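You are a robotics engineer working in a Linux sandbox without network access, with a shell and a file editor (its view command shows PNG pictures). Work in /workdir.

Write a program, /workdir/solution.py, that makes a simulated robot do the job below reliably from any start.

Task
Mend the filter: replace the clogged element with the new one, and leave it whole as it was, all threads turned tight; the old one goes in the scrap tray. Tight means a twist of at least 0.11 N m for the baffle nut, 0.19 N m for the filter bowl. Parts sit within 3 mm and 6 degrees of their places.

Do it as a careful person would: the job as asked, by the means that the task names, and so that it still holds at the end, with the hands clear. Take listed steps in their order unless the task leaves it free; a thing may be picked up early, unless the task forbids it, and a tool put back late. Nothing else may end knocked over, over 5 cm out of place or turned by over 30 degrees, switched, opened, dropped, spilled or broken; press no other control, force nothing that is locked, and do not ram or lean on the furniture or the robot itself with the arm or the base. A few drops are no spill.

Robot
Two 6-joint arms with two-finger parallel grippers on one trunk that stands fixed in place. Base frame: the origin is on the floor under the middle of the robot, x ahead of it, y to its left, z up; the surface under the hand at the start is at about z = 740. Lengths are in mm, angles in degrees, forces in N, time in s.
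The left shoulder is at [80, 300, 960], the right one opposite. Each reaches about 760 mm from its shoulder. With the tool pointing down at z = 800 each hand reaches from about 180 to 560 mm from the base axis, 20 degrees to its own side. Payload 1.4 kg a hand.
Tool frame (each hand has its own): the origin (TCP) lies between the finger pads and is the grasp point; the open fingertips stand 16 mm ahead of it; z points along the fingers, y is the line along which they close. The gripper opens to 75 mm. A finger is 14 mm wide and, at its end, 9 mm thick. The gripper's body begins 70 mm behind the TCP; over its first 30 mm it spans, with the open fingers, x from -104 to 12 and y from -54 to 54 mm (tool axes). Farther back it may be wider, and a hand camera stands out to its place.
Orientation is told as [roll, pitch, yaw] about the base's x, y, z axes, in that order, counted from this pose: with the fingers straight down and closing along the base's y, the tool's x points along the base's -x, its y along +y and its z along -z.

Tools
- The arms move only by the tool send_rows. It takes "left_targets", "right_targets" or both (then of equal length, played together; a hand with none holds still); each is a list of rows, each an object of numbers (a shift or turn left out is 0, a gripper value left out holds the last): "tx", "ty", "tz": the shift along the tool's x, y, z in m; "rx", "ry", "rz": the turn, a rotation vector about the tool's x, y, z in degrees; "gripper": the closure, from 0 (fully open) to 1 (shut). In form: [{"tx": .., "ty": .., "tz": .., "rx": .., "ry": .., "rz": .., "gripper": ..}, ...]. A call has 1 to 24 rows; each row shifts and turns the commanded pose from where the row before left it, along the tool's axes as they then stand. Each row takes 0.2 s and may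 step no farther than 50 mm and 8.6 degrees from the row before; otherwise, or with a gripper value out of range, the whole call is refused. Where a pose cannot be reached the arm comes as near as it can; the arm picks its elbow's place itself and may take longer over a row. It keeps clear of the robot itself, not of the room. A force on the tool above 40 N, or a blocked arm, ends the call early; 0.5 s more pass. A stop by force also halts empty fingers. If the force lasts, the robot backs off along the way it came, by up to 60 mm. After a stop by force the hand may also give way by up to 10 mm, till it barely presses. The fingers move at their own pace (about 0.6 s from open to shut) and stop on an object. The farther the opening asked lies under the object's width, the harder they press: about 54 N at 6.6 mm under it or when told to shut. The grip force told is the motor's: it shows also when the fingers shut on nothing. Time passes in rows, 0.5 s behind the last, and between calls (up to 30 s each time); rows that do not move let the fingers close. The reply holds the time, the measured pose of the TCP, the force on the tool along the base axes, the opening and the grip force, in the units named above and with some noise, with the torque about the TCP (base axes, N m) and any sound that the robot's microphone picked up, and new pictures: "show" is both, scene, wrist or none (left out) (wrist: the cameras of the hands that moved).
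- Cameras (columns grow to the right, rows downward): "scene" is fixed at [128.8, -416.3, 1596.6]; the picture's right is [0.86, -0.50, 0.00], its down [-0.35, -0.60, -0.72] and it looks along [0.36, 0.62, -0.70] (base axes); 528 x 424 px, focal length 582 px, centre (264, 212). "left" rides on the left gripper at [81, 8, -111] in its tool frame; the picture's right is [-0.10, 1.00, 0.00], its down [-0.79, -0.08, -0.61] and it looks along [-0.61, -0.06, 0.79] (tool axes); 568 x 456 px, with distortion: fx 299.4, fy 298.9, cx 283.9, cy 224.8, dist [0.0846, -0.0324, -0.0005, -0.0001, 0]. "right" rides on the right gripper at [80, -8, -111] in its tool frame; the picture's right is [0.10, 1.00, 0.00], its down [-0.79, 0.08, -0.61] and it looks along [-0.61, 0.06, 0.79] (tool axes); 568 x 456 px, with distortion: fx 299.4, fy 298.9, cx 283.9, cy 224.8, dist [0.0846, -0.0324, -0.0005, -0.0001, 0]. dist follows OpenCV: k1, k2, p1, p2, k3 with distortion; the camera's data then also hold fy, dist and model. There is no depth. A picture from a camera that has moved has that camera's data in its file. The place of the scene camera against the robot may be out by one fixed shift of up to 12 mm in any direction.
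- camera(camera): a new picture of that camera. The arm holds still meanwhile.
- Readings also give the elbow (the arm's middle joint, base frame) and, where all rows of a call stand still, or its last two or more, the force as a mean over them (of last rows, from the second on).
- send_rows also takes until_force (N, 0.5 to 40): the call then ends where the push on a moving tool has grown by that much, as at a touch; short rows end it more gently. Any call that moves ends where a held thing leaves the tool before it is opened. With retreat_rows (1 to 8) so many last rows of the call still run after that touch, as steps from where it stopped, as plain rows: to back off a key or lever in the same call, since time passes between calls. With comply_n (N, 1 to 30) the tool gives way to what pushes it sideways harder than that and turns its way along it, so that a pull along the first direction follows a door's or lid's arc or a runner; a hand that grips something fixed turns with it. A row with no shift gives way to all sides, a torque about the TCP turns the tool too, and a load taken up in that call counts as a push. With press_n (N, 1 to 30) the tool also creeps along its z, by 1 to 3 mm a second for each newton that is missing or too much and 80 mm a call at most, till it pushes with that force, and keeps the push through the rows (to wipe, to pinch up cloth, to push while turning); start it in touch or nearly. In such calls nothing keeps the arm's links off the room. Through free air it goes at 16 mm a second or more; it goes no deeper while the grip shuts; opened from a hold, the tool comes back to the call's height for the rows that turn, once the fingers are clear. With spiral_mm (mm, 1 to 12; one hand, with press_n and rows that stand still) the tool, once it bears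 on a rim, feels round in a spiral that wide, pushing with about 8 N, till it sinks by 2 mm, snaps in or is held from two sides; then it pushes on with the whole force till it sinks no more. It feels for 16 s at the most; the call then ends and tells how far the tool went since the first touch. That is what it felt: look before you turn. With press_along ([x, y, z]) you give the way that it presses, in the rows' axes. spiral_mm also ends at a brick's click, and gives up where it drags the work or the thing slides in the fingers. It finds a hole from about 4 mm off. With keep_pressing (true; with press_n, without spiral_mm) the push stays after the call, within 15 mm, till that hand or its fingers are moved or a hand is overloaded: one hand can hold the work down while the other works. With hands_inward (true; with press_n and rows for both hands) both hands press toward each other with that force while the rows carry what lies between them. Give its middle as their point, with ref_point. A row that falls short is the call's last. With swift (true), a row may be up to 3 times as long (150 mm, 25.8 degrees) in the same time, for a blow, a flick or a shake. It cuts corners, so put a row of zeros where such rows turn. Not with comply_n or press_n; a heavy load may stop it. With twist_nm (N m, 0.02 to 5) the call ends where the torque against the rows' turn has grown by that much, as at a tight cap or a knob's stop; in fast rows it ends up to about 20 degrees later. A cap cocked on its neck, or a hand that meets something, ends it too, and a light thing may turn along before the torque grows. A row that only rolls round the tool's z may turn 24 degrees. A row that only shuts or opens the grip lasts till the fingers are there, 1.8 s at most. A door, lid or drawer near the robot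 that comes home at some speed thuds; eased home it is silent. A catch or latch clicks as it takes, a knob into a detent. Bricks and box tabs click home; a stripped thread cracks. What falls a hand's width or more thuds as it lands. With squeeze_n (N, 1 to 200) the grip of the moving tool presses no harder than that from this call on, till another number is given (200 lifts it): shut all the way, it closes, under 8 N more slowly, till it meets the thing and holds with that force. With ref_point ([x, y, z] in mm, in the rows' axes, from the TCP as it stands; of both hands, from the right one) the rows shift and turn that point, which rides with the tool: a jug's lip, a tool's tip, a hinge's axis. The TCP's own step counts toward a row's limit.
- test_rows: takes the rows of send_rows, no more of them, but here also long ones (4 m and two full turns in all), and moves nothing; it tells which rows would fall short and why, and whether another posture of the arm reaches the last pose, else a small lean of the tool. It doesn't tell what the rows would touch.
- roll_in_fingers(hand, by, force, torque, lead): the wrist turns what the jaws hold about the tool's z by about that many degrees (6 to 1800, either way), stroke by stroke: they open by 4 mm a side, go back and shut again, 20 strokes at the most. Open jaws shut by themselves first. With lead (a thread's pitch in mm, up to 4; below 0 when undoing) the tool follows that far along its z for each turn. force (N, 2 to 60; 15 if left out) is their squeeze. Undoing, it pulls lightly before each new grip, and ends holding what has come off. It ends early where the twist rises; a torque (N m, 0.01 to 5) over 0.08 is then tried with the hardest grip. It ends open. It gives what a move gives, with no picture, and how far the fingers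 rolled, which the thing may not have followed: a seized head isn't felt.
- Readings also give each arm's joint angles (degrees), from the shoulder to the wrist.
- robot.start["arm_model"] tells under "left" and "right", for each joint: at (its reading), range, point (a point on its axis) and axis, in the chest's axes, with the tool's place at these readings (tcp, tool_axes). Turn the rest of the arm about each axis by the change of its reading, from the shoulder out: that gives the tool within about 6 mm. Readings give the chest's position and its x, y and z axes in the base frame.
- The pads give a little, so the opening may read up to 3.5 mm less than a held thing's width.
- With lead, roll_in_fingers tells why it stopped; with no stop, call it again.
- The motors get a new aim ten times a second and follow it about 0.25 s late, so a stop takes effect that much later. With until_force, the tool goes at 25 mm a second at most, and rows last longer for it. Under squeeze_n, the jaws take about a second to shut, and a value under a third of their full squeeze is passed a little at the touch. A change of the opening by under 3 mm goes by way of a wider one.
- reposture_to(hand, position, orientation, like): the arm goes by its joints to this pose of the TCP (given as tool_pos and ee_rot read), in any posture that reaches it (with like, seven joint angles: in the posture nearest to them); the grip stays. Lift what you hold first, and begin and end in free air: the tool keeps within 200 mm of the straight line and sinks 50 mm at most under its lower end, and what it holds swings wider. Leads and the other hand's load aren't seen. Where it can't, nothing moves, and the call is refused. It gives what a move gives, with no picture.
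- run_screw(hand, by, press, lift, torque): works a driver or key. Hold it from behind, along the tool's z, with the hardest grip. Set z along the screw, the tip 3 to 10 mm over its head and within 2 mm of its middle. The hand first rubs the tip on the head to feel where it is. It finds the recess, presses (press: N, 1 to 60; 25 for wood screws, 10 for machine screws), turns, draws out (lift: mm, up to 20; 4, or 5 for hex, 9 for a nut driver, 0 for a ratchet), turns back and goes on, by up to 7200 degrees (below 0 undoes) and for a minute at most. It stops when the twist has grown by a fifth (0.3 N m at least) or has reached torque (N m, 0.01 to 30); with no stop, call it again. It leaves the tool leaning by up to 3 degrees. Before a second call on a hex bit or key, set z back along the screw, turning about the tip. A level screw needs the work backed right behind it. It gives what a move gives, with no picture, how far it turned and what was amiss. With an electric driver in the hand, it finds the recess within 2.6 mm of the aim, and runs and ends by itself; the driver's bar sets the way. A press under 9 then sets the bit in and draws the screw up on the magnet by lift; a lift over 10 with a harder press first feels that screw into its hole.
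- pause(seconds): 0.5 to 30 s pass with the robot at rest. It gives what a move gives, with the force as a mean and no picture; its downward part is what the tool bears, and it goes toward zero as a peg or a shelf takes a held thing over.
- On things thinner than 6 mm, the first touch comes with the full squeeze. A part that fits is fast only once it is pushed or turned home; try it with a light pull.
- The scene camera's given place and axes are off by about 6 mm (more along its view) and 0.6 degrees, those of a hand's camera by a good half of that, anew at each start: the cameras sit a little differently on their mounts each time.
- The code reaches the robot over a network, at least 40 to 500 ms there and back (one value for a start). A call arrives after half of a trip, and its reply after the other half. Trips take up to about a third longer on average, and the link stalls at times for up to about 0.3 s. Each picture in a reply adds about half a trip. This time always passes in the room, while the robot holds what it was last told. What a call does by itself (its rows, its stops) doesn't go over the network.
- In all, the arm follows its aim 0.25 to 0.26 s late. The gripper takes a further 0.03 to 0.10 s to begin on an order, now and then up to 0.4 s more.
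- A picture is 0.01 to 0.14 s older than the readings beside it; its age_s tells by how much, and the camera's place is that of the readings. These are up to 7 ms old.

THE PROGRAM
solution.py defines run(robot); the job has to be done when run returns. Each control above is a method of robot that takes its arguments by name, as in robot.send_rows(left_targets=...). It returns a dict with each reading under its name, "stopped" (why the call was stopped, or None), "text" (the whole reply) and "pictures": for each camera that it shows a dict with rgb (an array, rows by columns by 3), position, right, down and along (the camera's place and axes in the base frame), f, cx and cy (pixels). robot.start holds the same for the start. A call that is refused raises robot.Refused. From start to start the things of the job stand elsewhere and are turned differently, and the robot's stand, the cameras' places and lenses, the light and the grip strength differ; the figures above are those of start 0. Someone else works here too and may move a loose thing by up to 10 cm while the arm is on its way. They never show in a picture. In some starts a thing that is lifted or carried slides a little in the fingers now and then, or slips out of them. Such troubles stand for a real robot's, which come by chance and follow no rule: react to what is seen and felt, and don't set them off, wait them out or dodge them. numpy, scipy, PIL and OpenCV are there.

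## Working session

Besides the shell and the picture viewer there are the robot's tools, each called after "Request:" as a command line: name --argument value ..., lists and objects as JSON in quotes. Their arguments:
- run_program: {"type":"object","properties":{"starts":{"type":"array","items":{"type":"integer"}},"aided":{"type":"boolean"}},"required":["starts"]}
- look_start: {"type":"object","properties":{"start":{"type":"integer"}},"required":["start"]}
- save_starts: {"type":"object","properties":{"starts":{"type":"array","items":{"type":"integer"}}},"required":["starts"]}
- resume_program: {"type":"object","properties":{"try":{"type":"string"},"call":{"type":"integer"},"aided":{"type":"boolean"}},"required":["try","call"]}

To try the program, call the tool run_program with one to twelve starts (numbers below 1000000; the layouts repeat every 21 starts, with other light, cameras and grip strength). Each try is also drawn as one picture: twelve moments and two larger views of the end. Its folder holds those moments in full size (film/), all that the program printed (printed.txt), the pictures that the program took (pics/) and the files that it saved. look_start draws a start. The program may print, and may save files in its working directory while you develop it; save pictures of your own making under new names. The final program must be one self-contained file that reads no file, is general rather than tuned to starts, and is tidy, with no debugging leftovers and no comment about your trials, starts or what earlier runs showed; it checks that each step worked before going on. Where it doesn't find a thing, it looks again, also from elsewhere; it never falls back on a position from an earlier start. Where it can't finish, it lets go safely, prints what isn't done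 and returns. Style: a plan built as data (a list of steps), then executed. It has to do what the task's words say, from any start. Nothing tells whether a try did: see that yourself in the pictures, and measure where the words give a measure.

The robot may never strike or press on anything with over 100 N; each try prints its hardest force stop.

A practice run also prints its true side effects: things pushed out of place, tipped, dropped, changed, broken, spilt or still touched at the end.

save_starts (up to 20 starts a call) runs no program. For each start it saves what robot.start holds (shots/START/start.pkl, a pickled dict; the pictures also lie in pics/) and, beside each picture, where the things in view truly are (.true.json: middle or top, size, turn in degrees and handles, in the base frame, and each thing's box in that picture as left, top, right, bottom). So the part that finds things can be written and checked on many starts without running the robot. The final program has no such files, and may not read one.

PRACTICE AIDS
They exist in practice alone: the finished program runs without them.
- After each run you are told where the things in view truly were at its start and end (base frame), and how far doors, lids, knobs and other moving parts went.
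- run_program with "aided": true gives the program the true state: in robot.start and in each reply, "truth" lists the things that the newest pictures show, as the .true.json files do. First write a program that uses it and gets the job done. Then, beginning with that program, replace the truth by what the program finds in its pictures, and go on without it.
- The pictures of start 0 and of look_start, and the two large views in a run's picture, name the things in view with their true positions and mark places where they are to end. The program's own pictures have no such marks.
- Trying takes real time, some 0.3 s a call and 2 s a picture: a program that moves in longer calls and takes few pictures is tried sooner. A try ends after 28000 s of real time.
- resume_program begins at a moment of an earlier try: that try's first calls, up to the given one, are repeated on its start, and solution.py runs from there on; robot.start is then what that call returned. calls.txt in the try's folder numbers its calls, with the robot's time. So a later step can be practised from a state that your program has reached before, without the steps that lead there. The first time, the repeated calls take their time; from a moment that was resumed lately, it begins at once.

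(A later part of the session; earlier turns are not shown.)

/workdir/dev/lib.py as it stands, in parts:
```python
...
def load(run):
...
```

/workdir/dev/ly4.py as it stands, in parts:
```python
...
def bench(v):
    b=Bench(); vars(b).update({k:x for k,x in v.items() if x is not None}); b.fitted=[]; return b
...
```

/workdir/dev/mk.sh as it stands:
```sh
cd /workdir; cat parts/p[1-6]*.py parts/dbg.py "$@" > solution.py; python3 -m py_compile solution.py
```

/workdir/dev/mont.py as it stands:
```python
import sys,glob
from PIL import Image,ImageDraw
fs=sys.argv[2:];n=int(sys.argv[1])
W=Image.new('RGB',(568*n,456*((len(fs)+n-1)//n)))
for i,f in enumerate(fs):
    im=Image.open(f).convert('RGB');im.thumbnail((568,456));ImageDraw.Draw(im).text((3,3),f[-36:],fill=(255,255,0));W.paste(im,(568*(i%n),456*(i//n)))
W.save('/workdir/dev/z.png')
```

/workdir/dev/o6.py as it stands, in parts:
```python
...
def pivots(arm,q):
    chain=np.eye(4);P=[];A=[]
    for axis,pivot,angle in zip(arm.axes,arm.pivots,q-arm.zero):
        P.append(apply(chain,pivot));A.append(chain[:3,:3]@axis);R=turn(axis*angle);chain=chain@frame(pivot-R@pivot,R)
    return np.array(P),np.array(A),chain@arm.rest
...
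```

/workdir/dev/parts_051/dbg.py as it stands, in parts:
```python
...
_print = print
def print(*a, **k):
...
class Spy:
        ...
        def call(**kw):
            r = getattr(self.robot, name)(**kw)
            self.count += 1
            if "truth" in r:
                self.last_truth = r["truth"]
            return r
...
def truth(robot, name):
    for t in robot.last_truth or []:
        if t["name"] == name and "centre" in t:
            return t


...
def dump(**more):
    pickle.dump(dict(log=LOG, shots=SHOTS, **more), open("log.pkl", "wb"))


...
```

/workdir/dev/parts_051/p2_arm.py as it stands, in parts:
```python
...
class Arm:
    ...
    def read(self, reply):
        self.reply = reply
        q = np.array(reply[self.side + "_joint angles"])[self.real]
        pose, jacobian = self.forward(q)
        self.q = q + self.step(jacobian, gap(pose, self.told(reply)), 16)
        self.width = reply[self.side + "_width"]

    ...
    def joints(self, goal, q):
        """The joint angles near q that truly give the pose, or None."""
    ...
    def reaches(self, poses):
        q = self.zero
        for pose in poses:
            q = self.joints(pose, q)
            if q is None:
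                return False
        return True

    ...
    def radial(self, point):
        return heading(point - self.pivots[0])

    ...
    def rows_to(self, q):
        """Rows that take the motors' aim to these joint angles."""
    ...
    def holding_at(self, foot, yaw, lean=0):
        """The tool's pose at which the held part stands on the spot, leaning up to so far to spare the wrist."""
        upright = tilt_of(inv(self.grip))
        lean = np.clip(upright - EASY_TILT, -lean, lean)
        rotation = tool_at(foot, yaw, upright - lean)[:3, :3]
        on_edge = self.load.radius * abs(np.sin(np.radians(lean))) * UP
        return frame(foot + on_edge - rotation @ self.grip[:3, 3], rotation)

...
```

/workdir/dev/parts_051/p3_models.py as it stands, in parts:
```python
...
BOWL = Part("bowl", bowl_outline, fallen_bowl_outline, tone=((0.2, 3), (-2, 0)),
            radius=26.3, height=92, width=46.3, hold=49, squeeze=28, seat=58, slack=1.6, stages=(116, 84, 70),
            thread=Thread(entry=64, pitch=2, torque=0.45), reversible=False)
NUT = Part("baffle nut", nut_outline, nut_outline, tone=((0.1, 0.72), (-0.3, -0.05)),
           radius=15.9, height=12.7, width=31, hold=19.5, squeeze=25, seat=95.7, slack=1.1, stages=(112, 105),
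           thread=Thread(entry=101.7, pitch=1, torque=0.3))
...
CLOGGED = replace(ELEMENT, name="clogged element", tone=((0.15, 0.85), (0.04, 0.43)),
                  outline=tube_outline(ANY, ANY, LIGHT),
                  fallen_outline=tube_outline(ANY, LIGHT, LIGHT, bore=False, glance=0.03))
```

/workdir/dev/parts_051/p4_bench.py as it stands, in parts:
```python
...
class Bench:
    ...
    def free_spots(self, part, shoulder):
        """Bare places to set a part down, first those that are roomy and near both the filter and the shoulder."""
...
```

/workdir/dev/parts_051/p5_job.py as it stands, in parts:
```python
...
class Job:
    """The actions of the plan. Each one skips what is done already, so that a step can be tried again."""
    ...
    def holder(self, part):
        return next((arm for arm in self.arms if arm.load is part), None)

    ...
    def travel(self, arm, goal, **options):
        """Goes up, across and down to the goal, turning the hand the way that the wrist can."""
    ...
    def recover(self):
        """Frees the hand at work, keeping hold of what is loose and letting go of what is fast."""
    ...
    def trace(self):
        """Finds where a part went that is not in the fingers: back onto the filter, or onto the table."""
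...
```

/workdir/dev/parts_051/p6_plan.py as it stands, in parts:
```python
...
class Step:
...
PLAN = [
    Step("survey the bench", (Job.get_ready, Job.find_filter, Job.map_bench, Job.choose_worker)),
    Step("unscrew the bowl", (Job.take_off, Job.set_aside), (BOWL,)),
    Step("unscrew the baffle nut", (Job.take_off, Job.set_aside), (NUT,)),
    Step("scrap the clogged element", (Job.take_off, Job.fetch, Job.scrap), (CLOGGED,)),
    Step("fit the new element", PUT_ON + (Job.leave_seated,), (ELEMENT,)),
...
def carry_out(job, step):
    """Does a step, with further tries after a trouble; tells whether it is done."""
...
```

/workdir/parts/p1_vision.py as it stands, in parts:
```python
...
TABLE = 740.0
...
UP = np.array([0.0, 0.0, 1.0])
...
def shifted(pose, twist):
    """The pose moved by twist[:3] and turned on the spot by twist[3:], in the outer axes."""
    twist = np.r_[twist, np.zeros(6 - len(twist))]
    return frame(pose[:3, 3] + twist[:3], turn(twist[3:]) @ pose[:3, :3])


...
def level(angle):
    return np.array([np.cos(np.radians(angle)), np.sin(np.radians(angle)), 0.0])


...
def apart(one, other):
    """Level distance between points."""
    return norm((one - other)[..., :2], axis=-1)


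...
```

Request:
run_program --starts '[186,187,188,189,190,191,192,193,194,195,196,197]' --aided false

```text
start 186: the program ran to its end; ended at 1087 s after 430 calls; force stops 0; side effects: none; picture: runs/052_start186/film.png
truly, at the start (base frame, mm): element middle [470.0, -116.0, 756.0], turned 8.0 degrees; baffle nut middle [437.0, -55.0, 842.0], turned -135.0 degrees; filter bowl middle [437.0, -55.0, 844.0], turned -135.0 degrees; scrap tray top [600.0, 65.0, 744.0], turned -135.0 degrees; leaflet middle [563.0, -318.0, 873.0], turned -134.0 degrees; scrap tray middle [600.0, 65.0, 757.0], turned -135.0 degrees; light sensor middle [115.0, -595.0, 761.0], turned -135.0 degrees
truly, at the end (base frame, mm): element middle [436.0, -55.0, 820.0], turned 113.0 degrees; baffle nut middle [437.0, -55.0, 842.0], turned -155.0 degrees; filter bowl middle [437.0, -55.0, 844.0], turned -113.0 degrees; clogged element middle [606.0, 68.0, 760.0], turned -145.0 degrees; scrap tray top [600.0, 65.0, 744.0], turned -135.0 degrees; light sensor middle [115.0, -595.0, 761.0], turned -135.0 degrees; leaflet middle [563.0, -318.0, 873.0], turned -134.0 degrees; feed cylinder middle [-24.0, -517.0, 754.0], turned -135.0 degrees; light sensor middle [69.0, -641.0, 761.0], turned -135.0 degrees
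The filter is mended.

start 187: the program ran to its end; ended at 1155 s after 428 calls; force stops 0; side effects: none; picture: runs/052_start187/film.png
truly, at the start (base frame, mm): element middle [402.0, 29.0, 756.0], turned 141.0 degrees; baffle nut middle [437.0, -55.0, 842.0], turned -135.0 degrees; filter bowl middle [437.0, -55.0, 844.0], turned -135.0 degrees; clogged element middle [437.0, -55.0, 820.0], turned -135.0 degrees; scrap tray top [600.0, 65.0, 744.0], turned -135.0 degrees; leaflet middle [640.0, -325.0, 873.0], turned -141.0 degrees; scrap tray middle [600.0, 65.0, 757.0], turned -135.0 degrees
truly, at the end (base frame, mm): element middle [437.0, -56.0, 820.0], turned 149.0 degrees; baffle nut middle [437.0, -55.0, 842.0], turned -150.0 degrees; filter bowl middle [437.0, -55.0, 844.0], turned -115.0 degrees; clogged element middle [602.0, 59.0, 760.0], turned -94.0 degrees; scrap tray top [600.0, 65.0, 744.0], turned -135.0 degrees; leaflet middle [640.0, -325.0, 873.0], turned -141.0 degrees
The filter is mended.

start 188: the program ran to its end; ended at 982 s after 413 calls; force stops 0; side effects: none; picture: runs/052_start188/film.png
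truly, at the start (base frame, mm): element middle [494.0, -188.0, 756.0], turned 7.0 degrees; baffle nut middle [498.0, 20.0, 842.0], turned -90.0 degrees; filter bowl middle [498.0, 20.0, 844.0], turned -90.0 degrees; clogged element middle [498.0, 20.0, 820.0], turned -90.0 degrees; scrap tray top [528.0, 220.0, 744.0], turned -90.0 degrees; scrap tray middle [528.0, 220.0, 757.0], turned -90.0 degrees; feed cylinder middle [498.0, -633.0, 754.0], turned -90.0 degrees; light sensor middle [652.0, -590.0, 761.0], turned -90.0 degrees; leaflet middle [796.0, -105.0, 873.0], turned -75.0 degrees
truly, at the end (base frame, mm): element middle [498.0, 19.0, 820.0], turned 2.0 degrees; baffle nut middle [498.0, 20.0, 842.0], turned -121.0 degrees; filter bowl middle [498.0, 20.0, 844.0], turned -62.0 degrees; clogged element middle [534.0, 223.0, 760.0], turned -97.0 degrees; scrap tray top [528.0, 220.0, 744.0], turned -90.0 degrees; scrap tray middle [528.0, 220.0, 757.0], turned -90.0 degrees; feed cylinder middle [498.0, -633.0, 754.0], turned -90.0 degrees
The filter is mended.

start 189: the program ran to its end; ended at 1027 s after 402 calls; force stops 0; side effects: none; picture: runs/052_start189/film.png
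truly, at the start (base frame, mm): element middle [517.0, 20.0, 756.0], turned -23.0 degrees; baffle nut middle [498.0, 120.0, 842.0], turned -90.0 degrees; filter bowl middle [498.0, 120.0, 844.0], turned -90.0 degrees; clogged element middle [498.0, 120.0, 820.0], turned -90.0 degrees; scrap tray top [528.0, 320.0, 744.0], turned -90.0 degrees; scrap tray middle [528.0, 320.0, 757.0], turned -90.0 degrees; feed cylinder middle [498.0, -533.0, 754.0], turned -90.0 degrees; leaflet middle [718.0, 111.0, 873.0], turned -91.0 degrees; pusher middle [588.0, -597.0, 752.0], turned -90.0 degrees
truly, at the end (base frame, mm): element middle [498.0, 120.0, 820.0], turned 23.0 degrees; baffle nut middle [498.0, 120.0, 842.0], turned -120.0 degrees; filter bowl middle [498.0, 120.0, 844.0], turned -62.0 degrees; clogged element middle [531.0, 313.0, 760.0], turned -40.0 degrees; scrap tray top [528.0, 320.0, 744.0], turned -90.0 degrees; scrap tray middle [528.0, 320.0, 757.0], turned -90.0 degrees; feed cylinder middle [498.0, -533.0, 754.0], turned -90.0 degrees
The filter is mended.

start 190: the program ran to its end; ended at 1055 s after 434 calls; force stops 0; side effects: none; picture: runs/052_start190/film.png
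truly, at the start (base frame, mm): element middle [461.0, 63.0, 756.0], turned -168.0 degrees; baffle nut middle [437.0, -55.0, 842.0], turned -135.0 degrees; filter bowl middle [437.0, -55.0, 844.0], turned -135.0 degrees; clogged element middle [437.0, -55.0, 820.0], turned -135.0 degrees; scrap tray top [600.0, 65.0, 744.0], turned -135.0 degrees; leaflet middle [625.0, -158.0, 873.0], turned -133.0 degrees; scrap tray middle [600.0, 65.0, 757.0], turned -135.0 degrees
truly, at the end (base frame, mm): element middle [436.0, -55.0, 820.0], turned -168.0 degrees; baffle nut middle [437.0, -55.0, 842.0], turned -162.0 degrees; filter bowl middle [437.0, -55.0, 844.0], turned -110.0 degrees; clogged element middle [603.0, 60.0, 760.0], turned -101.0 degrees; scrap tray top [600.0, 65.0, 744.0], turned -135.0 degrees
Trouble at 'screw the bowl on': the bowl has been moved.
The filter is mended.

start 191: the program ran to its end; ended at 963 s after 398 calls; force stops 0; side effects: none; picture: runs/052_start191/film.png
truly, at the start (base frame, mm): element middle [556.0, -30.0, 756.0], turned -156.0 degrees; baffle nut middle [498.0, 120.0, 842.0], turned -90.0 degrees; filter bowl middle [498.0, 120.0, 844.0], turned -90.0 degrees; clogged element middle [498.0, 120.0, 820.0], turned -90.0 degrees; scrap tray top [528.0, 320.0, 744.0], turned -90.0 degrees; scrap tray middle [528.0, 320.0, 757.0], turned -90.0 degrees; feed cylinder middle [498.0, -533.0, 754.0], turned -90.0 degrees; light sensor middle [652.0, -555.0, 761.0], turned -90.0 degrees; pusher middle [588.0, -597.0, 752.0], turned -90.0 degrees
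truly, at the end (base frame, mm): element middle [497.0, 120.0, 820.0], turned -124.0 degrees; baffle nut middle [498.0, 120.0, 842.0], turned -124.0 degrees; filter bowl middle [498.0, 120.0, 844.0], turned -67.0 degrees; clogged element middle [532.0, 315.0, 760.0], turned -37.0 degrees; scrap tray top [528.0, 320.0, 744.0], turned -90.0 degrees; scrap tray middle [528.0, 320.0, 757.0], turned -90.0 degrees; feed cylinder middle [498.0, -533.0, 754.0], turned -90.0 degrees
The filter is mended.

start 192: the program ran to its end; ended at 1203 s after 286 calls; force stops 0; side effects: filter bowl on the floor; picture: runs/052_start192/film.png
truly, at the start (base frame, mm): element middle [283.0, -1.0, 756.0], turned -79.0 degrees; baffle nut middle [437.0, -55.0, 842.0], turned -135.0 degrees; filter bowl middle [437.0, -55.0, 844.0], turned -135.0 degrees; clogged element middle [437.0, -55.0, 820.0], turned -135.0 degrees; scrap tray top [600.0, 65.0, 744.0], turned -135.0 degrees; leaflet middle [600.0, -344.0, 873.0], turned -143.0 degrees; scrap tray middle [600.0, 65.0, 757.0], turned -135.0 degrees; light sensor middle [115.0, -595.0, 761.0], turned -135.0 degrees
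truly, at the end (base frame, mm): element middle [283.0, -1.0, 756.0], turned -79.0 degrees; baffle nut middle [437.0, -55.0, 842.0], turned -135.0 degrees; clogged element middle [437.0, -55.0, 820.0], turned -135.0 degrees; scrap tray top [600.0, 65.0, 744.0], turned -135.0 degrees; light sensor middle [115.0, -595.0, 761.0], turned -135.0 degrees; feed cylinder middle [-24.0, -517.0, 754.0], turned -135.0 degrees; leaflet middle [600.0, -344.0, 873.0], turned -143.0 degrees; light sensor middle [69.0, -641.0, 761.0], turned -135.0 degrees
Trouble at 'unscrew the bowl': the left arm stopped: stopped in row 11 (left hand): the held thing left the tool; the commanded pose is now the measured one.
Trouble at 'unscrew the bowl': the bowl can't be found.
Trouble at 'unscrew the bowl': the bowl can't be found.
Trouble at 'unscrew the bowl': the bowl can't be found.
Trouble at 'unscrew the bowl': the bowl can't be found.
Trouble at 'unscrew the bowl': the bowl can't be found.
Trouble at 'unscrew the bowl': the bowl can't be found.
Trouble at 'unscrew the bowl': the bowl can't be found.
Not done: unscrew the bowl; unscrew the baffle nut; scrap the clogged element; fit the new element; screw the baffle nut on; screw the bowl on; take the hands away.

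start 193: the program ran to its end; ended at 1111 s after 413 calls; force stops 0; side effects: none; picture: runs/052_start193/film.png
truly, at the start (base frame, mm): element middle [571.0, 8.0, 756.0], turned 30.0 degrees; baffle nut middle [498.0, 120.0, 842.0], turned -90.0 degrees; filter bowl middle [498.0, 120.0, 844.0], turned -90.0 degrees; clogged element middle [498.0, 120.0, 820.0], turned -90.0 degrees; scrap tray top [528.0, 320.0, 744.0], turned -90.0 degrees; scrap tray middle [528.0, 320.0, 757.0], turned -90.0 degrees; feed cylinder middle [498.0, -533.0, 754.0], turned -90.0 degrees; light sensor middle [652.0, -555.0, 761.0], turned -90.0 degrees; pusher middle [588.0, -597.0, 752.0], turned -90.0 degrees
truly, at the end (base frame, mm): element middle [498.0, 120.0, 820.0], turned 45.0 degrees; baffle nut middle [498.0, 120.0, 842.0], turned -115.0 degrees; filter bowl middle [498.0, 120.0, 844.0], turned -59.0 degrees; clogged element middle [530.0, 318.0, 760.0], turned -37.0 degrees; scrap tray top [528.0, 320.0, 744.0], turned -90.0 degrees; scrap tray middle [528.0, 320.0, 757.0], turned -90.0 degrees; feed cylinder middle [498.0, -533.0, 754.0], turned -90.0 degrees
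The filter is mended.

start 194: the program ran to its end; ended at 1088 s after 407 calls; force stops 0; side effects: none; picture: runs/052_start194/film.png
truly, at the start (base frame, mm): element middle [533.0, -249.0, 756.0], turned -97.0 degrees; baffle nut middle [498.0, 20.0, 842.0], turned -90.0 degrees; filter bowl middle [498.0, 20.0, 844.0], turned -90.0 degrees; clogged element middle [498.0, 20.0, 820.0], turned -90.0 degrees; scrap tray top [528.0, 220.0, 744.0], turned -90.0 degrees; scrap tray middle [528.0, 220.0, 757.0], turned -90.0 degrees; feed cylinder middle [498.0, -633.0, 754.0], turned -90.0 degrees; light sensor middle [652.0, -590.0, 761.0], turned -90.0 degrees; light sensor middle [652.0, -655.0, 761.0], turned -90.0 degrees
truly, at the end (base frame, mm): element middle [498.0, 20.0, 820.0], turned -93.0 degrees; baffle nut middle [498.0, 20.0, 842.0], turned -121.0 degrees; filter bowl middle [498.0, 20.0, 844.0], turned -62.0 degrees; clogged element middle [525.0, 223.0, 760.0], turned -96.0 degrees; scrap tray middle [528.0, 220.0, 757.0], turned -90.0 degrees
Trouble at 'screw the baffle nut on': the baffle nut has been moved.
The filter is mended.

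start 195: the program ran to its end; ended at 1116 s after 450 calls; force stops 0; side effects: none; picture: runs/052_start195/film.png
truly, at the start (base frame, mm): element middle [401.0, -158.0, 756.0], turned 10.0 degrees; baffle nut middle [437.0, -55.0, 842.0], turned -135.0 degrees; filter bowl middle [437.0, -55.0, 844.0], turned -135.0 degrees; clogged element middle [437.0, -55.0, 820.0], turned -135.0 degrees; scrap tray top [600.0, 65.0, 744.0], turned -135.0 degrees; leaflet middle [566.0, -350.0, 873.0], turned -134.0 degrees; scrap tray middle [600.0, 65.0, 757.0], turned -135.0 degrees; light sensor middle [115.0, -595.0, 761.0], turned -135.0 degrees
truly, at the end (base frame, mm): element middle [437.0, -56.0, 820.0], turned -19.0 degrees; baffle nut middle [437.0, -55.0, 842.0], turned -121.0 degrees; filter bowl middle [437.0, -55.0, 844.0], turned -10.0 degrees; clogged element middle [599.0, 55.0, 760.0], turned -101.0 degrees; scrap tray top [600.0, 65.0, 744.0], turned -135.0 degrees; leaflet middle [566.0, -350.0, 873.0], turned -134.0 degrees; light sensor middle [115.0, -595.0, 761.0], turned -135.0 degrees; feed cylinder middle [-24.0, -517.0, 754.0], turned -135.0 degrees; light sensor middle [69.0, -641.0, 761.0], turned -135.0 degrees
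Trouble at 'unscrew the bowl': the left arm stopped: stopped in row 12 (left hand): the held thing left the tool; the commanded pose is now the measured one.
Trouble at 'screw the baffle nut on': the baffle nut has been moved.
Trouble at 'screw the bowl on': the bowl doesn't stand where it was put.
The filter is mended.

start 196: the program ran to its end; ended at 1237 s after 487 calls; force stops 0; side effects: none; picture: runs/052_start196/film.png
truly, at the start (base frame, mm): element middle [448.0, -176.0, 756.0], turned -10.0 degrees; baffle nut middle [498.0, 70.0, 842.0], turned -90.0 degrees; filter bowl middle [498.0, 70.0, 844.0], turned -90.0 degrees; clogged element middle [498.0, 70.0, 820.0], turned -90.0 degrees; scrap tray top [528.0, 270.0, 744.0], turned -90.0 degrees; scrap tray middle [528.0, 270.0, 757.0], turned -90.0 degrees; feed cylinder middle [498.0, -583.0, 754.0], turned -90.0 degrees; light sensor middle [652.0, -605.0, 761.0], turned -90.0 degrees; pusher middle [588.0, -647.0, 752.0], turned -90.0 degrees
truly, at the end (base frame, mm): element middle [498.0, 71.0, 820.0], turned -121.0 degrees; baffle nut middle [498.0, 70.0, 842.0], turned -112.0 degrees; filter bowl middle [498.0, 70.0, 844.0], turned -62.0 degrees; clogged element middle [530.0, 272.0, 760.0], turned -96.0 degrees; scrap tray top [528.0, 270.0, 744.0], turned -90.0 degrees; scrap tray middle [528.0, 270.0, 757.0], turned -90.0 degrees; feed cylinder middle [498.0, -583.0, 754.0], turned -90.0 degrees
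Trouble at 'fit the new element': the right arm stopped: stopped in row 13 (right hand): the held thing left the tool; the commanded pose is now the measured one.
Trouble at 'fit the new element': the new element doesn't stand where it was put.
The filter is mended.

start 197: the program ran to its end; ended at 1024 s after 410 calls; force stops 0; side effects: none; picture: runs/052_start197/film.png
truly, at the start (base frame, mm): element middle [356.0, 65.0, 756.0], turned 172.0 degrees; baffle nut middle [437.0, -55.0, 842.0], turned -135.0 degrees; filter bowl middle [437.0, -55.0, 844.0], turned -135.0 degrees; clogged element middle [437.0, -55.0, 820.0], turned -135.0 degrees; scrap tray top [600.0, 65.0, 744.0], turned -135.0 degrees; scrap tray middle [600.0, 65.0, 757.0], turned -135.0 degrees; leaflet middle [728.0, -203.0, 873.0], turned -123.0 degrees
truly, at the end (base frame, mm): element middle [437.0, -55.0, 820.0], turned 167.0 degrees; baffle nut middle [437.0, -55.0, 842.0], turned -151.0 degrees; filter bowl middle [437.0, -55.0, 844.0], turned -110.0 degrees; clogged element middle [606.0, 56.0, 760.0], turned -94.0 degrees; scrap tray top [600.0, 65.0, 744.0], turned -135.0 degrees
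The filter is mended.
```

```bash
cd /workdir && sed -n 55,100p runs/052_start192/calls.txt | tr '\n' ';'; echo; python3 - <<'E'
import glob,json,subprocess
calls=[l.split() for l in open('runs/052_start192/calls.txt')]
cams=[c for c in calls if c[-1]=='camera']
pics=sorted(glob.glob('runs/052_start192/pics/*.png'))[3:]
sel=[]
for c,p in list(zip(cams,pics))[:26]:
    j=json.load(open(p[:-3]+'json')); print(c[:2],p[-14:],j['position'],j['along'])
E
ls runs/052_start192/film
```

```text
55 152.9 s send_rows;56 158.3 s send_rows;57 159.3 s reposture_to;58 159.6 s camera;59 166.1 s send_rows;60 167.6 s send_rows;61 169.2 s send_rows;62 169.4 s camera;63 172.9 s send_rows;64 173.1 s camera;65 174.2 s test_rows;66 177.8 s send_rows;67 179.5 s pause;68 180.4 s reposture_to;69 182.2 s send_rows;70 185.7 s send_rows;71 186.0 s camera;72 189.8 s send_rows;73 190.0 s camera;74 201.1 s send_rows;75 201.3 s camera;76 212.3 s send_rows;77 212.6 s camera;78 225.2 s send_rows;79 230.0 s send_rows;80 230.2 s camera;81 241.5 s send_rows;82 244.3 s send_rows;83 244.5 s camera;84 255.7 s send_rows;85 255.9 s camera;86 267.1 s send_rows;87 267.3 s camera;88 280.4 s send_rows;89 283.9 s send_rows;90 284.2 s camera;91 294.4 s send_rows;92 299.2 s send_rows;93 299.4 s camera;94 310.2 s send_rows;95 313.0 s send_rows;96 313.2 s camera;97 320.9 s pause;98 321.8 s reposture_to;99 323.2 s send_rows;100 325.9 s send_rows;
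['4', '5.9'] s/005_left.png [125.4, 362.3, 1088.8] [0.805, -0.0534, -0.5907]
['8', '12.1'] /010_right.png [131.7, -363.0, 1088.2] [0.8016, 0.0523, -0.5956]
['10', '16.1'] s/012_left.png [270.1, 200.3, 1075.5] [0.6767, -0.4145, -0.6086]
['12', '19.7'] s/015_left.png [303.4, 77.4, 1077.2] [0.5352, -0.5898, -0.6046]
['14', '24.4'] s/017_left.png [328.3, 177.4, 1075.1] [0.6836, -0.3934, -0.6148]
['16', '28.2'] s/020_left.png [248.5, 133.3, 1078.6] [0.5457, -0.5837, -0.6013]
['18', '32.4'] s/022_left.png [215.6, 40.7, 1078.5] [0.3324, -0.7225, -0.6062]
['21', '38.4'] s/026_left.png [316.5, 67.0, 983.1] [0.6297, -0.6806, -0.3744]
['23', '41.3'] s/028_left.png [334.0, 47.0, 935.1] [0.6226, -0.6831, -0.3819]
['25', '43.9'] s/031_left.png [344.4, 34.8, 902.7] [0.6284, -0.6834, -0.3718]
['28', '48.5'] s/034_left.png [479.6, 58.4, 903.0] [-0.3545, -0.8703, -0.3421]
['40', '99.5'] s/055_left.png [480.1, 61.3, 909.0] [-0.3496, -0.8599, -0.372]
['58', '159.6'] s/079_left.png [481.3, 62.1, 910.0] [-0.3508, -0.8611, -0.3679]
['62', '169.4'] s/084_left.png [310.2, -98.6, 919.9] [0.8843, 0.273, -0.379]
['64', '173.1'] s/086_left.png [341.5, 34.1, 969.2] [0.6205, -0.6848, -0.3822]
['71', '186.0'] s/094_left.png [315.1, 66.5, 975.9] [0.6348, -0.6871, -0.3535]
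['73', '190.0'] s/097_left.png [269.1, 212.5, 1074.2] [0.7085, -0.3978, -0.583]
['75', '201.3'] s/100_left.png [276.3, 201.2, 1075.7] [0.6905, -0.4095, -0.5963]
['77', '212.6'] s/103_left.png [371.2, 212.8, 1077.2] [0.7505, -0.2829, -0.5972]
['80', '230.2'] /107_right.png [241.5, -4.6, 1074.1] [0.3403, 0.7208, -0.604]
['83', '244.5'] s/111_left.png [257.0, 295.1, 1075.6] [0.7897, -0.1081, -0.604]
['85', '255.9'] s/114_left.png [198.1, 163.3, 1075.5] [0.493, -0.6258, -0.6043]
['87', '267.3'] s/116_left.png [306.1, 78.2, 1077.1] [0.537, -0.5947, -0.5982]
['90', '284.2'] /120_right.png [365.8, -219.8, 1075.0] [0.7468, 0.2849, -0.601]
['93', '299.4'] s/124_left.png [234.3, 8.5, 1079.7] [0.3411, -0.7292, -0.5933]
['96', '313.2'] /127_right.png [241.2, -276.2, 1073.7] [0.7785, 0.1593, -0.6071]
00_0s.png
01_44s.png
02_81s.png
03_109s.png
04_168s.png
05_242s.png
06_366s.png
07_517s.png
08_744s.png
09_879s.png
10_1039s.png
11_1203s.png
```

View /workdir/runs/052_start192/film.png

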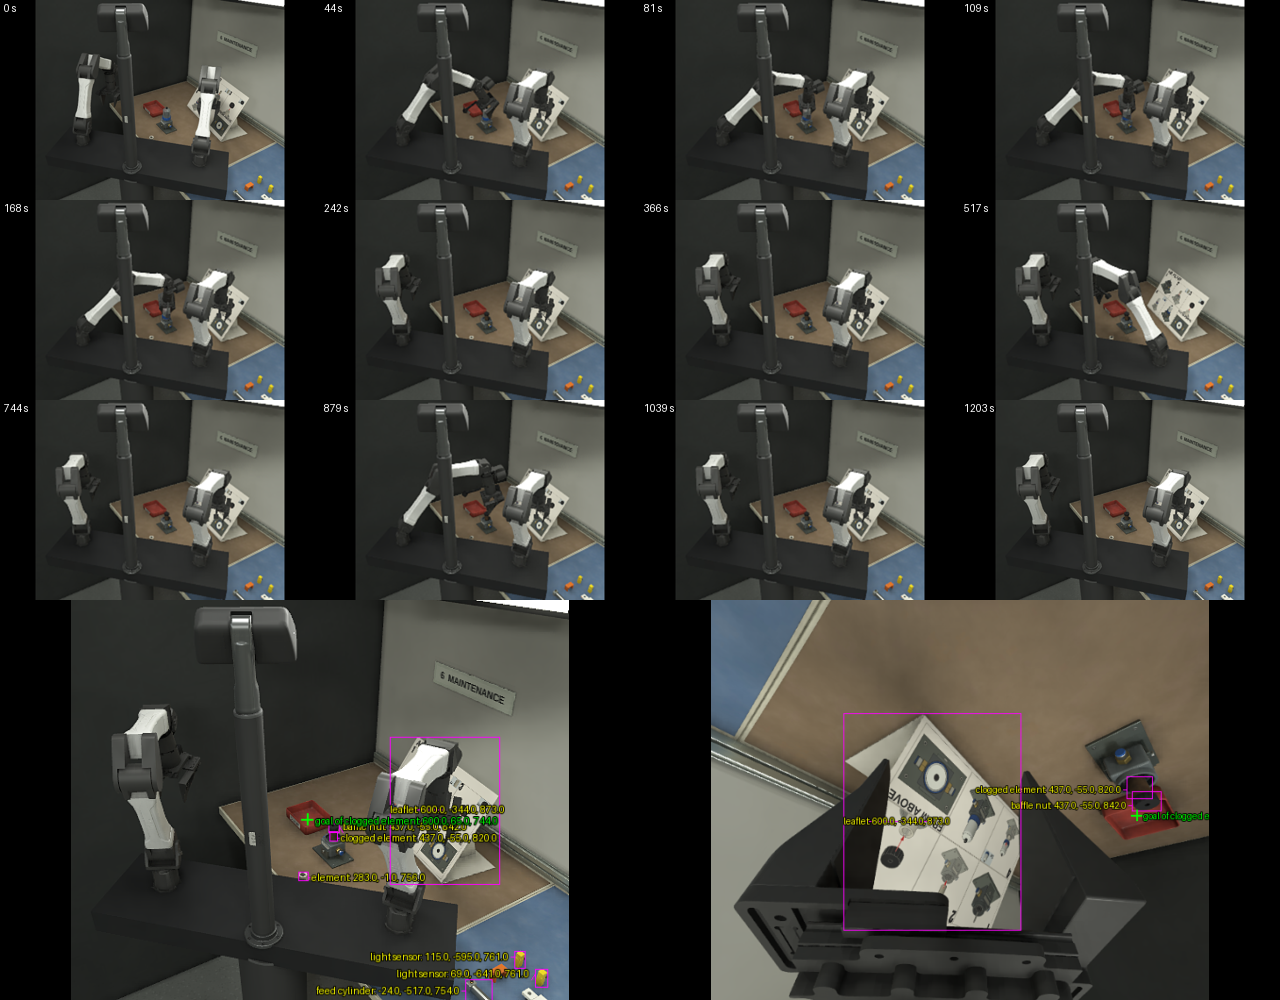

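```bash
cd /workdir && R=runs/052_start192/pics; python3 dev/mont.py 3 $R/017_left.png $R/086_left.png $R/094_left.png $R/097_left.png $R/111_left.png runs/052_start192/film/05_242s.png; cat dev/slides.py; grep -h -B2 "left the tool; the" runs/0[345]*/debug.txt | grep -E "^ +[0-9]+ t=.*left the tool" | cut -c1-60 | wc -l
```

```text
import sys;sys.path.insert(0,'/workdir/dev')
from lib import *
for run in sorted(glob.glob('/workdir/runs/'+sys.argv[1]+'/log.pkl')):
    d=pickle.load(open(run,'rb'));out=[]
    for i,r in enumerate(d['shots']):
        if not 20<r['width']<49: continue
        T=[t for t in r['truth'] or [] if 'centre' in t and t['name'] in ("baffle nut", "filter bowl", "element", "clogged element") and norm(np.array(t['centre'])-r['pose'][:3,3])<45]
        name={0:'element',1:'nut',2:'bowl'}[int(r['width']>27)+int(r['width']>38)]
        T=[t for t in T if name in t['name']]
        if T: out.append(f"{T[0]['name'][:1] if name=='element' else name[0]}{r['pose'][2,3]-T[0]['foot_top_z'][0]:.0f}"+(f"/{T[0]['tilt']}" if T[0]['tilt']>5 else ''))
    print(run.split('/')[-2],*out)
28
```

View /workdir/dev/z.png

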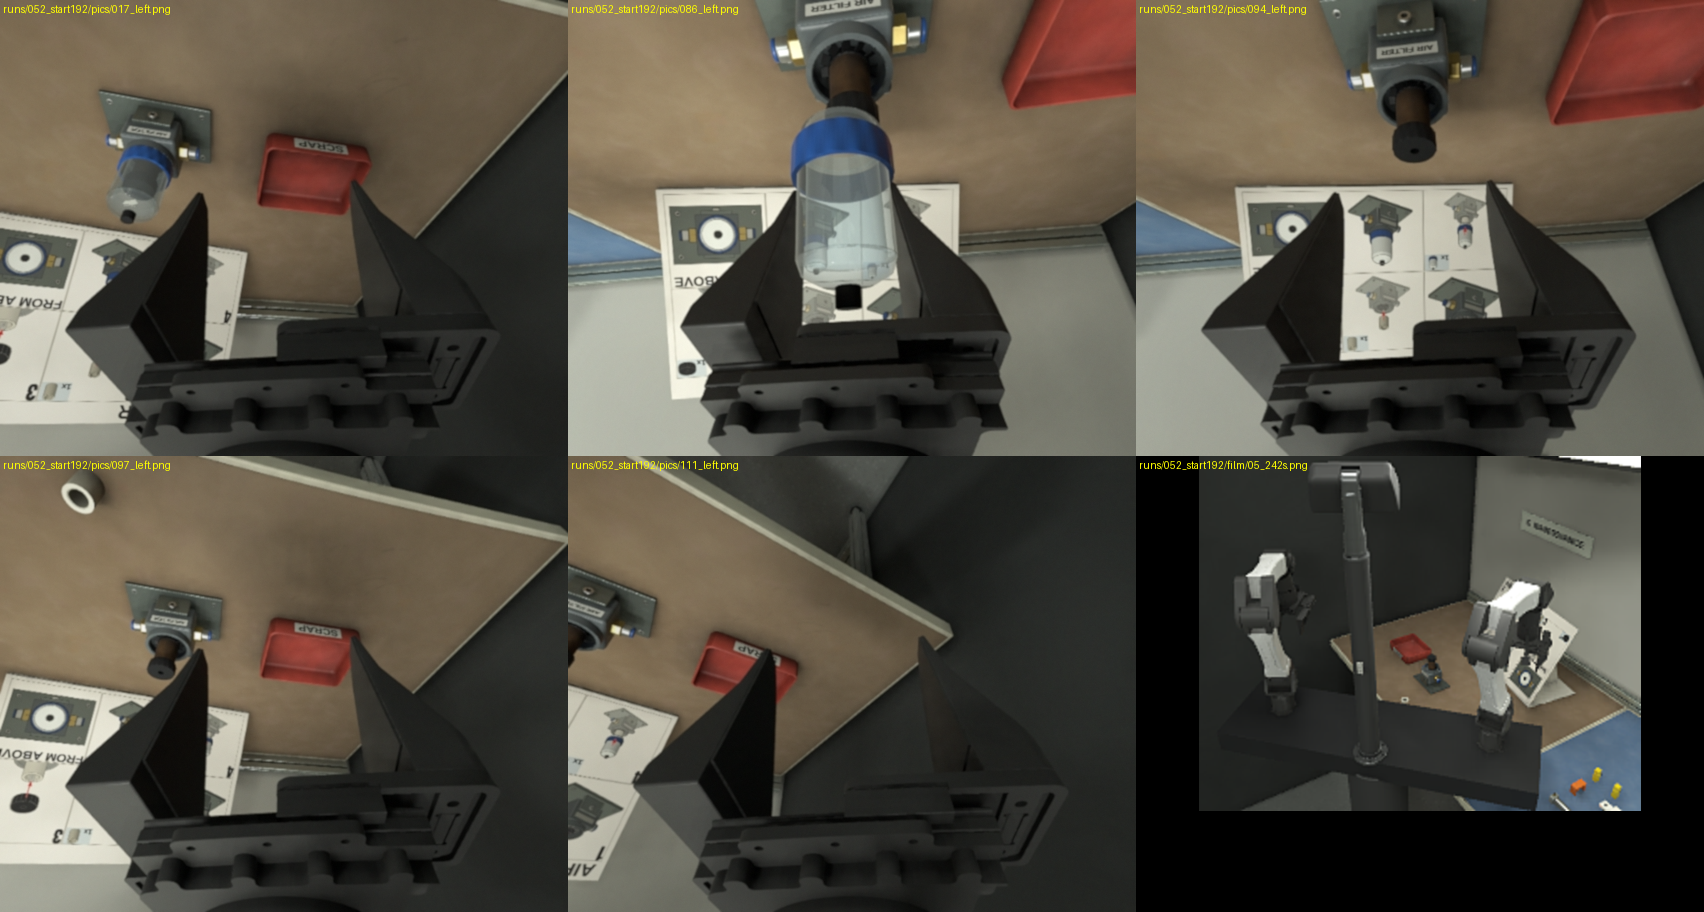

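```bash
cd /workdir && cat > dev/falls.py <<'E'
exec(open('/workdir/dev/lib.py').read())
N={'bowl':'filter bowl','nut':'baffle nut'}
for p in sorted(glob.glob('/workdir/runs/0*/log.pkl')):
    run=p.split('/')[-2]
    if run<'026': continue
    try: d=pickle.load(open(p,'rb'))
    except Exception: continue
    L=d['log']
    for k,e in enumerate(L):
        s=e['reply']['stopped']
        if not s or 'left the tool' not in s: continue
        t=e['reply']['time']; prev=[x for x in L[:k] if x['side']==e['side']][-1]
        w=prev['reply'][e['side']+'_width']; name='filter bowl' if w>38 else 'baffle nut' if w>28 else 'element'
        hold={'filter bowl':49,'baffle nut':19.5,'element':27}[name]
        after=[r for r in d['shots'] if r['time']>t and r['truth']][:4]
        pos=e['pose'][:3,3]; best=None
        for r in after:
            T=[x for x in r['truth'] if name in x['name'] and 'centre' in x]
            if T: best=min(T,key=lambda x:apart(np.array(x['centre']),pos)); break
        _print(run,name,s[11:17],'foot from',round(prev['pose'][2,3]-740-hold),'to',round(pos[2]-740-hold),'at',pos[:2].round(),'carried',round(apart(pos,prev['pose'][:3,3])),
               '->',None if best is None else (best['centre'],best['tilt'],round(apart(np.array(best['centre']),pos))))
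E
python3 dev/falls.py | sort -k2,2 -s
```

```text
028_start15 baffle nut row 6  foot from 56 to 5 at [344.  34.] carried 30 -> ([333.0, 55.0, 746.0], 0, 24)
046_start112 baffle nut row 12 foot from 23 to 147 at [449.  87.] carried 84 -> ([427.0, 71.0, 746.0], 0, 27)
046_start160 baffle nut row 6  foot from 115 to 56 at [378.  15.] carried 10 -> ([369.0, 24.0, 746.0], 0, 13)
048_start7 baffle nut row 5  foot from 6 to 32 at [321.  57.] carried 2 -> ([498.0, 70.0, 842.0], 180, 177)
048_start7 baffle nut row 23 foot from 28 to 113 at [358. -82.] carried 141 -> ([498.0, 70.0, 842.0], 180, 207)
050_start171 baffle nut row 6  foot from 119 to 59 at [368.  45.] carried 11 -> ([367.0, 51.0, 746.0], 0, 6)
026_start11 element row 12 foot from 124 to 116 at [533.  97.] carried 180 -> ([486.0, 38.0, 756.0], 0, 76)
030_start2 element row 8  foot from 24 to 154 at [407. 322.] carried 4 -> ([414.0, 311.0, 753.0], 90, 13)
030_start2 element row 9  foot from 115 to 150 at [399. 309.] carried 20 -> ([402.0, 362.0, 753.0], 90, 54)
030_start7 element row 9  foot from 24 to 161 at [350.  -8.] carried 40 -> ([366.0, -56.0, 756.0], 180, 50)
034_start36 element row 8  foot from 22 to 150 at [348. -32.] carried 20 -> ([339.0, -27.0, 756.0], 0, 10)
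037_start64 element row 15 foot from 21 to 114 at [319. 103.] carried 147 -> ([352.0, 100.0, 756.0], 0, 33)
037_start66 element row 9  foot from 22 to 153 at [343.  85.] carried 59 -> ([449.0, 61.0, 753.0], 90, 109)
037_start67 element row 9  foot from 23 to 154 at [371. 103.] carried 29 -> ([389.0, 69.0, 756.0], 0, 38)
039_start63 element row 8  foot from 23 to 149 at [507.   5.] carried 13 -> ([491.0, 40.0, 753.0], 90, 39)
039_start66 element row 6  foot from 56 to 8 at [360.  53.] carried 31 -> ([332.0, 99.0, 753.0], 90, 54)
041_start117 element row 10 foot from 22 to 146 at [335. -38.] carried 75 -> ([267.0, -69.0, 756.0], 0, 75)
046_start157 element row 11 foot from 24 to 151 at [ 454. -142.] carried 91 -> ([518.0, -206.0, 756.0], 0, 90)
028_start15 filter bowl row 12 foot from 114 to 131 at [396.  95.] carried 251 -> ([408.0, 83.0, 765.0], 94, 17)
030_start18 filter bowl row 5  foot from 123 to 122 at [419. 112.] carried 30 -> ([805.0, -266.0, 25.0], 94, 540)
037_start68 filter bowl row 8  foot from 24 to 147 at [377. 146.] carried 10 -> ([389.0, 152.0, 786.0], 0, 13)
037_start69 filter bowl row 19 foot from 20 to 137 at [372. 135.] carried 329 -> ([333.0, 82.0, 765.0], 94, 66)
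037_start74 filter bowl row 5  foot from -9 to 17 at [489. 103.] carried 2 -> ([495.0, 102.0, 765.0], 94, 6)
037_start74 filter bowl row 8  foot from 5 to 134 at [443. 181.] carried 2 -> ([471.0, 179.0, 765.0], 94, 28)
038_start65 filter bowl row 5  foot from -8 to 18 at [392. 347.] carried 2 -> ([385.0, 345.0, 765.0], 94, 7)
039_start65 filter bowl row 12 foot from 70 to 122 at [496. 121.] carried 4 -> ([498.0, 120.0, 850.0], 0, 2)
039_start68 filter bowl row 8  foot from 24 to 145 at [396. 149.] carried 4 -> ([395.0, 152.0, 786.0], 0, 3)
046_start160 filter bowl row 8  foot from 23 to 146 at [375. 178.] carried 20 -> ([392.0, 152.0, 786.0], 0, 31)
048_start7 filter bowl row 5  foot from -10 to 21 at [338.   1.] carried 2 -> ([434.0, 166.0, 765.0], 94, 191)
048_start7 filter bowl row 9  foot from 10 to 131 at [412. 176.] carried 13 -> ([428.0, 191.0, 765.0], 94, 22)
050_start162 filter bowl row 6  foot from 60 to 60 at [427. -63.] carried 2 -> ([437.0, -55.0, 850.0], 0, 13)
```

```bash
cd /workdir && cat > dev/throw.py <<'E'


import time
RNG = np.random.default_rng()
real_run = run
STOP = __STOP__


def where(robot, arm):
    for cam in (arm.side, "scene"):
        robot.camera(camera=cam)
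        t = truth(robot, "filter bowl")
        if t:
            return t


def run(robot):
    global TRIES
    TRIES = 3
    robot = Spy(robot)
    job = Job(robot)
    try:
        if not (carry_out(job, PLAN[0]) and carry_out(job, Step("off", (Job.take_off,), (BOWL,)))):
            return
        job.bench.fitted = [CLOGGED, NUT]
        for k in range(int(RNG.integers(2)), 20):
            if time.time() > STOP or not carry_out(job, Step("fetch", (Job.fetch,), (BOWL,))):
                return
            arm, speed = job.holder(BOWL), (30, 8)[k % 2]
            if arm is None:
                return
            spot = job.bench.free_spots(BOWL, arm.pivots[0])[0]
            way = (spot - job.axis) / norm(spot - job.axis)
            drop = job.axis + RNG.uniform(125, 160) * way + 140 * UP
            lean = np.r_[0, 0, 0, RNG.uniform(8, 25) * level(RNG.uniform(0, 360))]
            poses = [shifted(arm.holding_at(drop + i * speed * way, arm.radial(drop)), lean) for i in range(-4, 3)]
            if not arm.reaches(poses):
                continue
            try:
                job.travel(arm, poses[0])
                rows, q = [], arm.q
                for pose in poses[1:]:
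                    q = arm.joints(pose, q)
                    rows += arm.rows_to(q)
                rows[3]["gripper"] = 0.0
                arm.load = None
                arm.call(rows, wait=14)
            except Trouble as trouble:
                print("The throw failed", trouble)
                job.recover(); job.trace()
                continue
            t = where(robot, arm)
            print(f"The throw speed {speed} lean {norm(lean):.0f} from {drop[:2].round()} ->", t and (t["centre"], t["tilt"], round(apart(np.array(t["centre"]), drop))))
            if t and t["centre"][2] < 700:
                return
            job.bench.spots[BOWL] = np.r_[(t["centre"] if t else drop)[:2], TABLE]
            if t is None:
                TRIES = 1
            else:
                TRIES = 3
    finally:
        dump()
E
sed "s/__STOP__/$(date -u -d '+27 min' +%s)/" dev/throw.py > /tmp/throw.py; sh dev/mk.sh /tmp/throw.py
```

```text
(no output)
```

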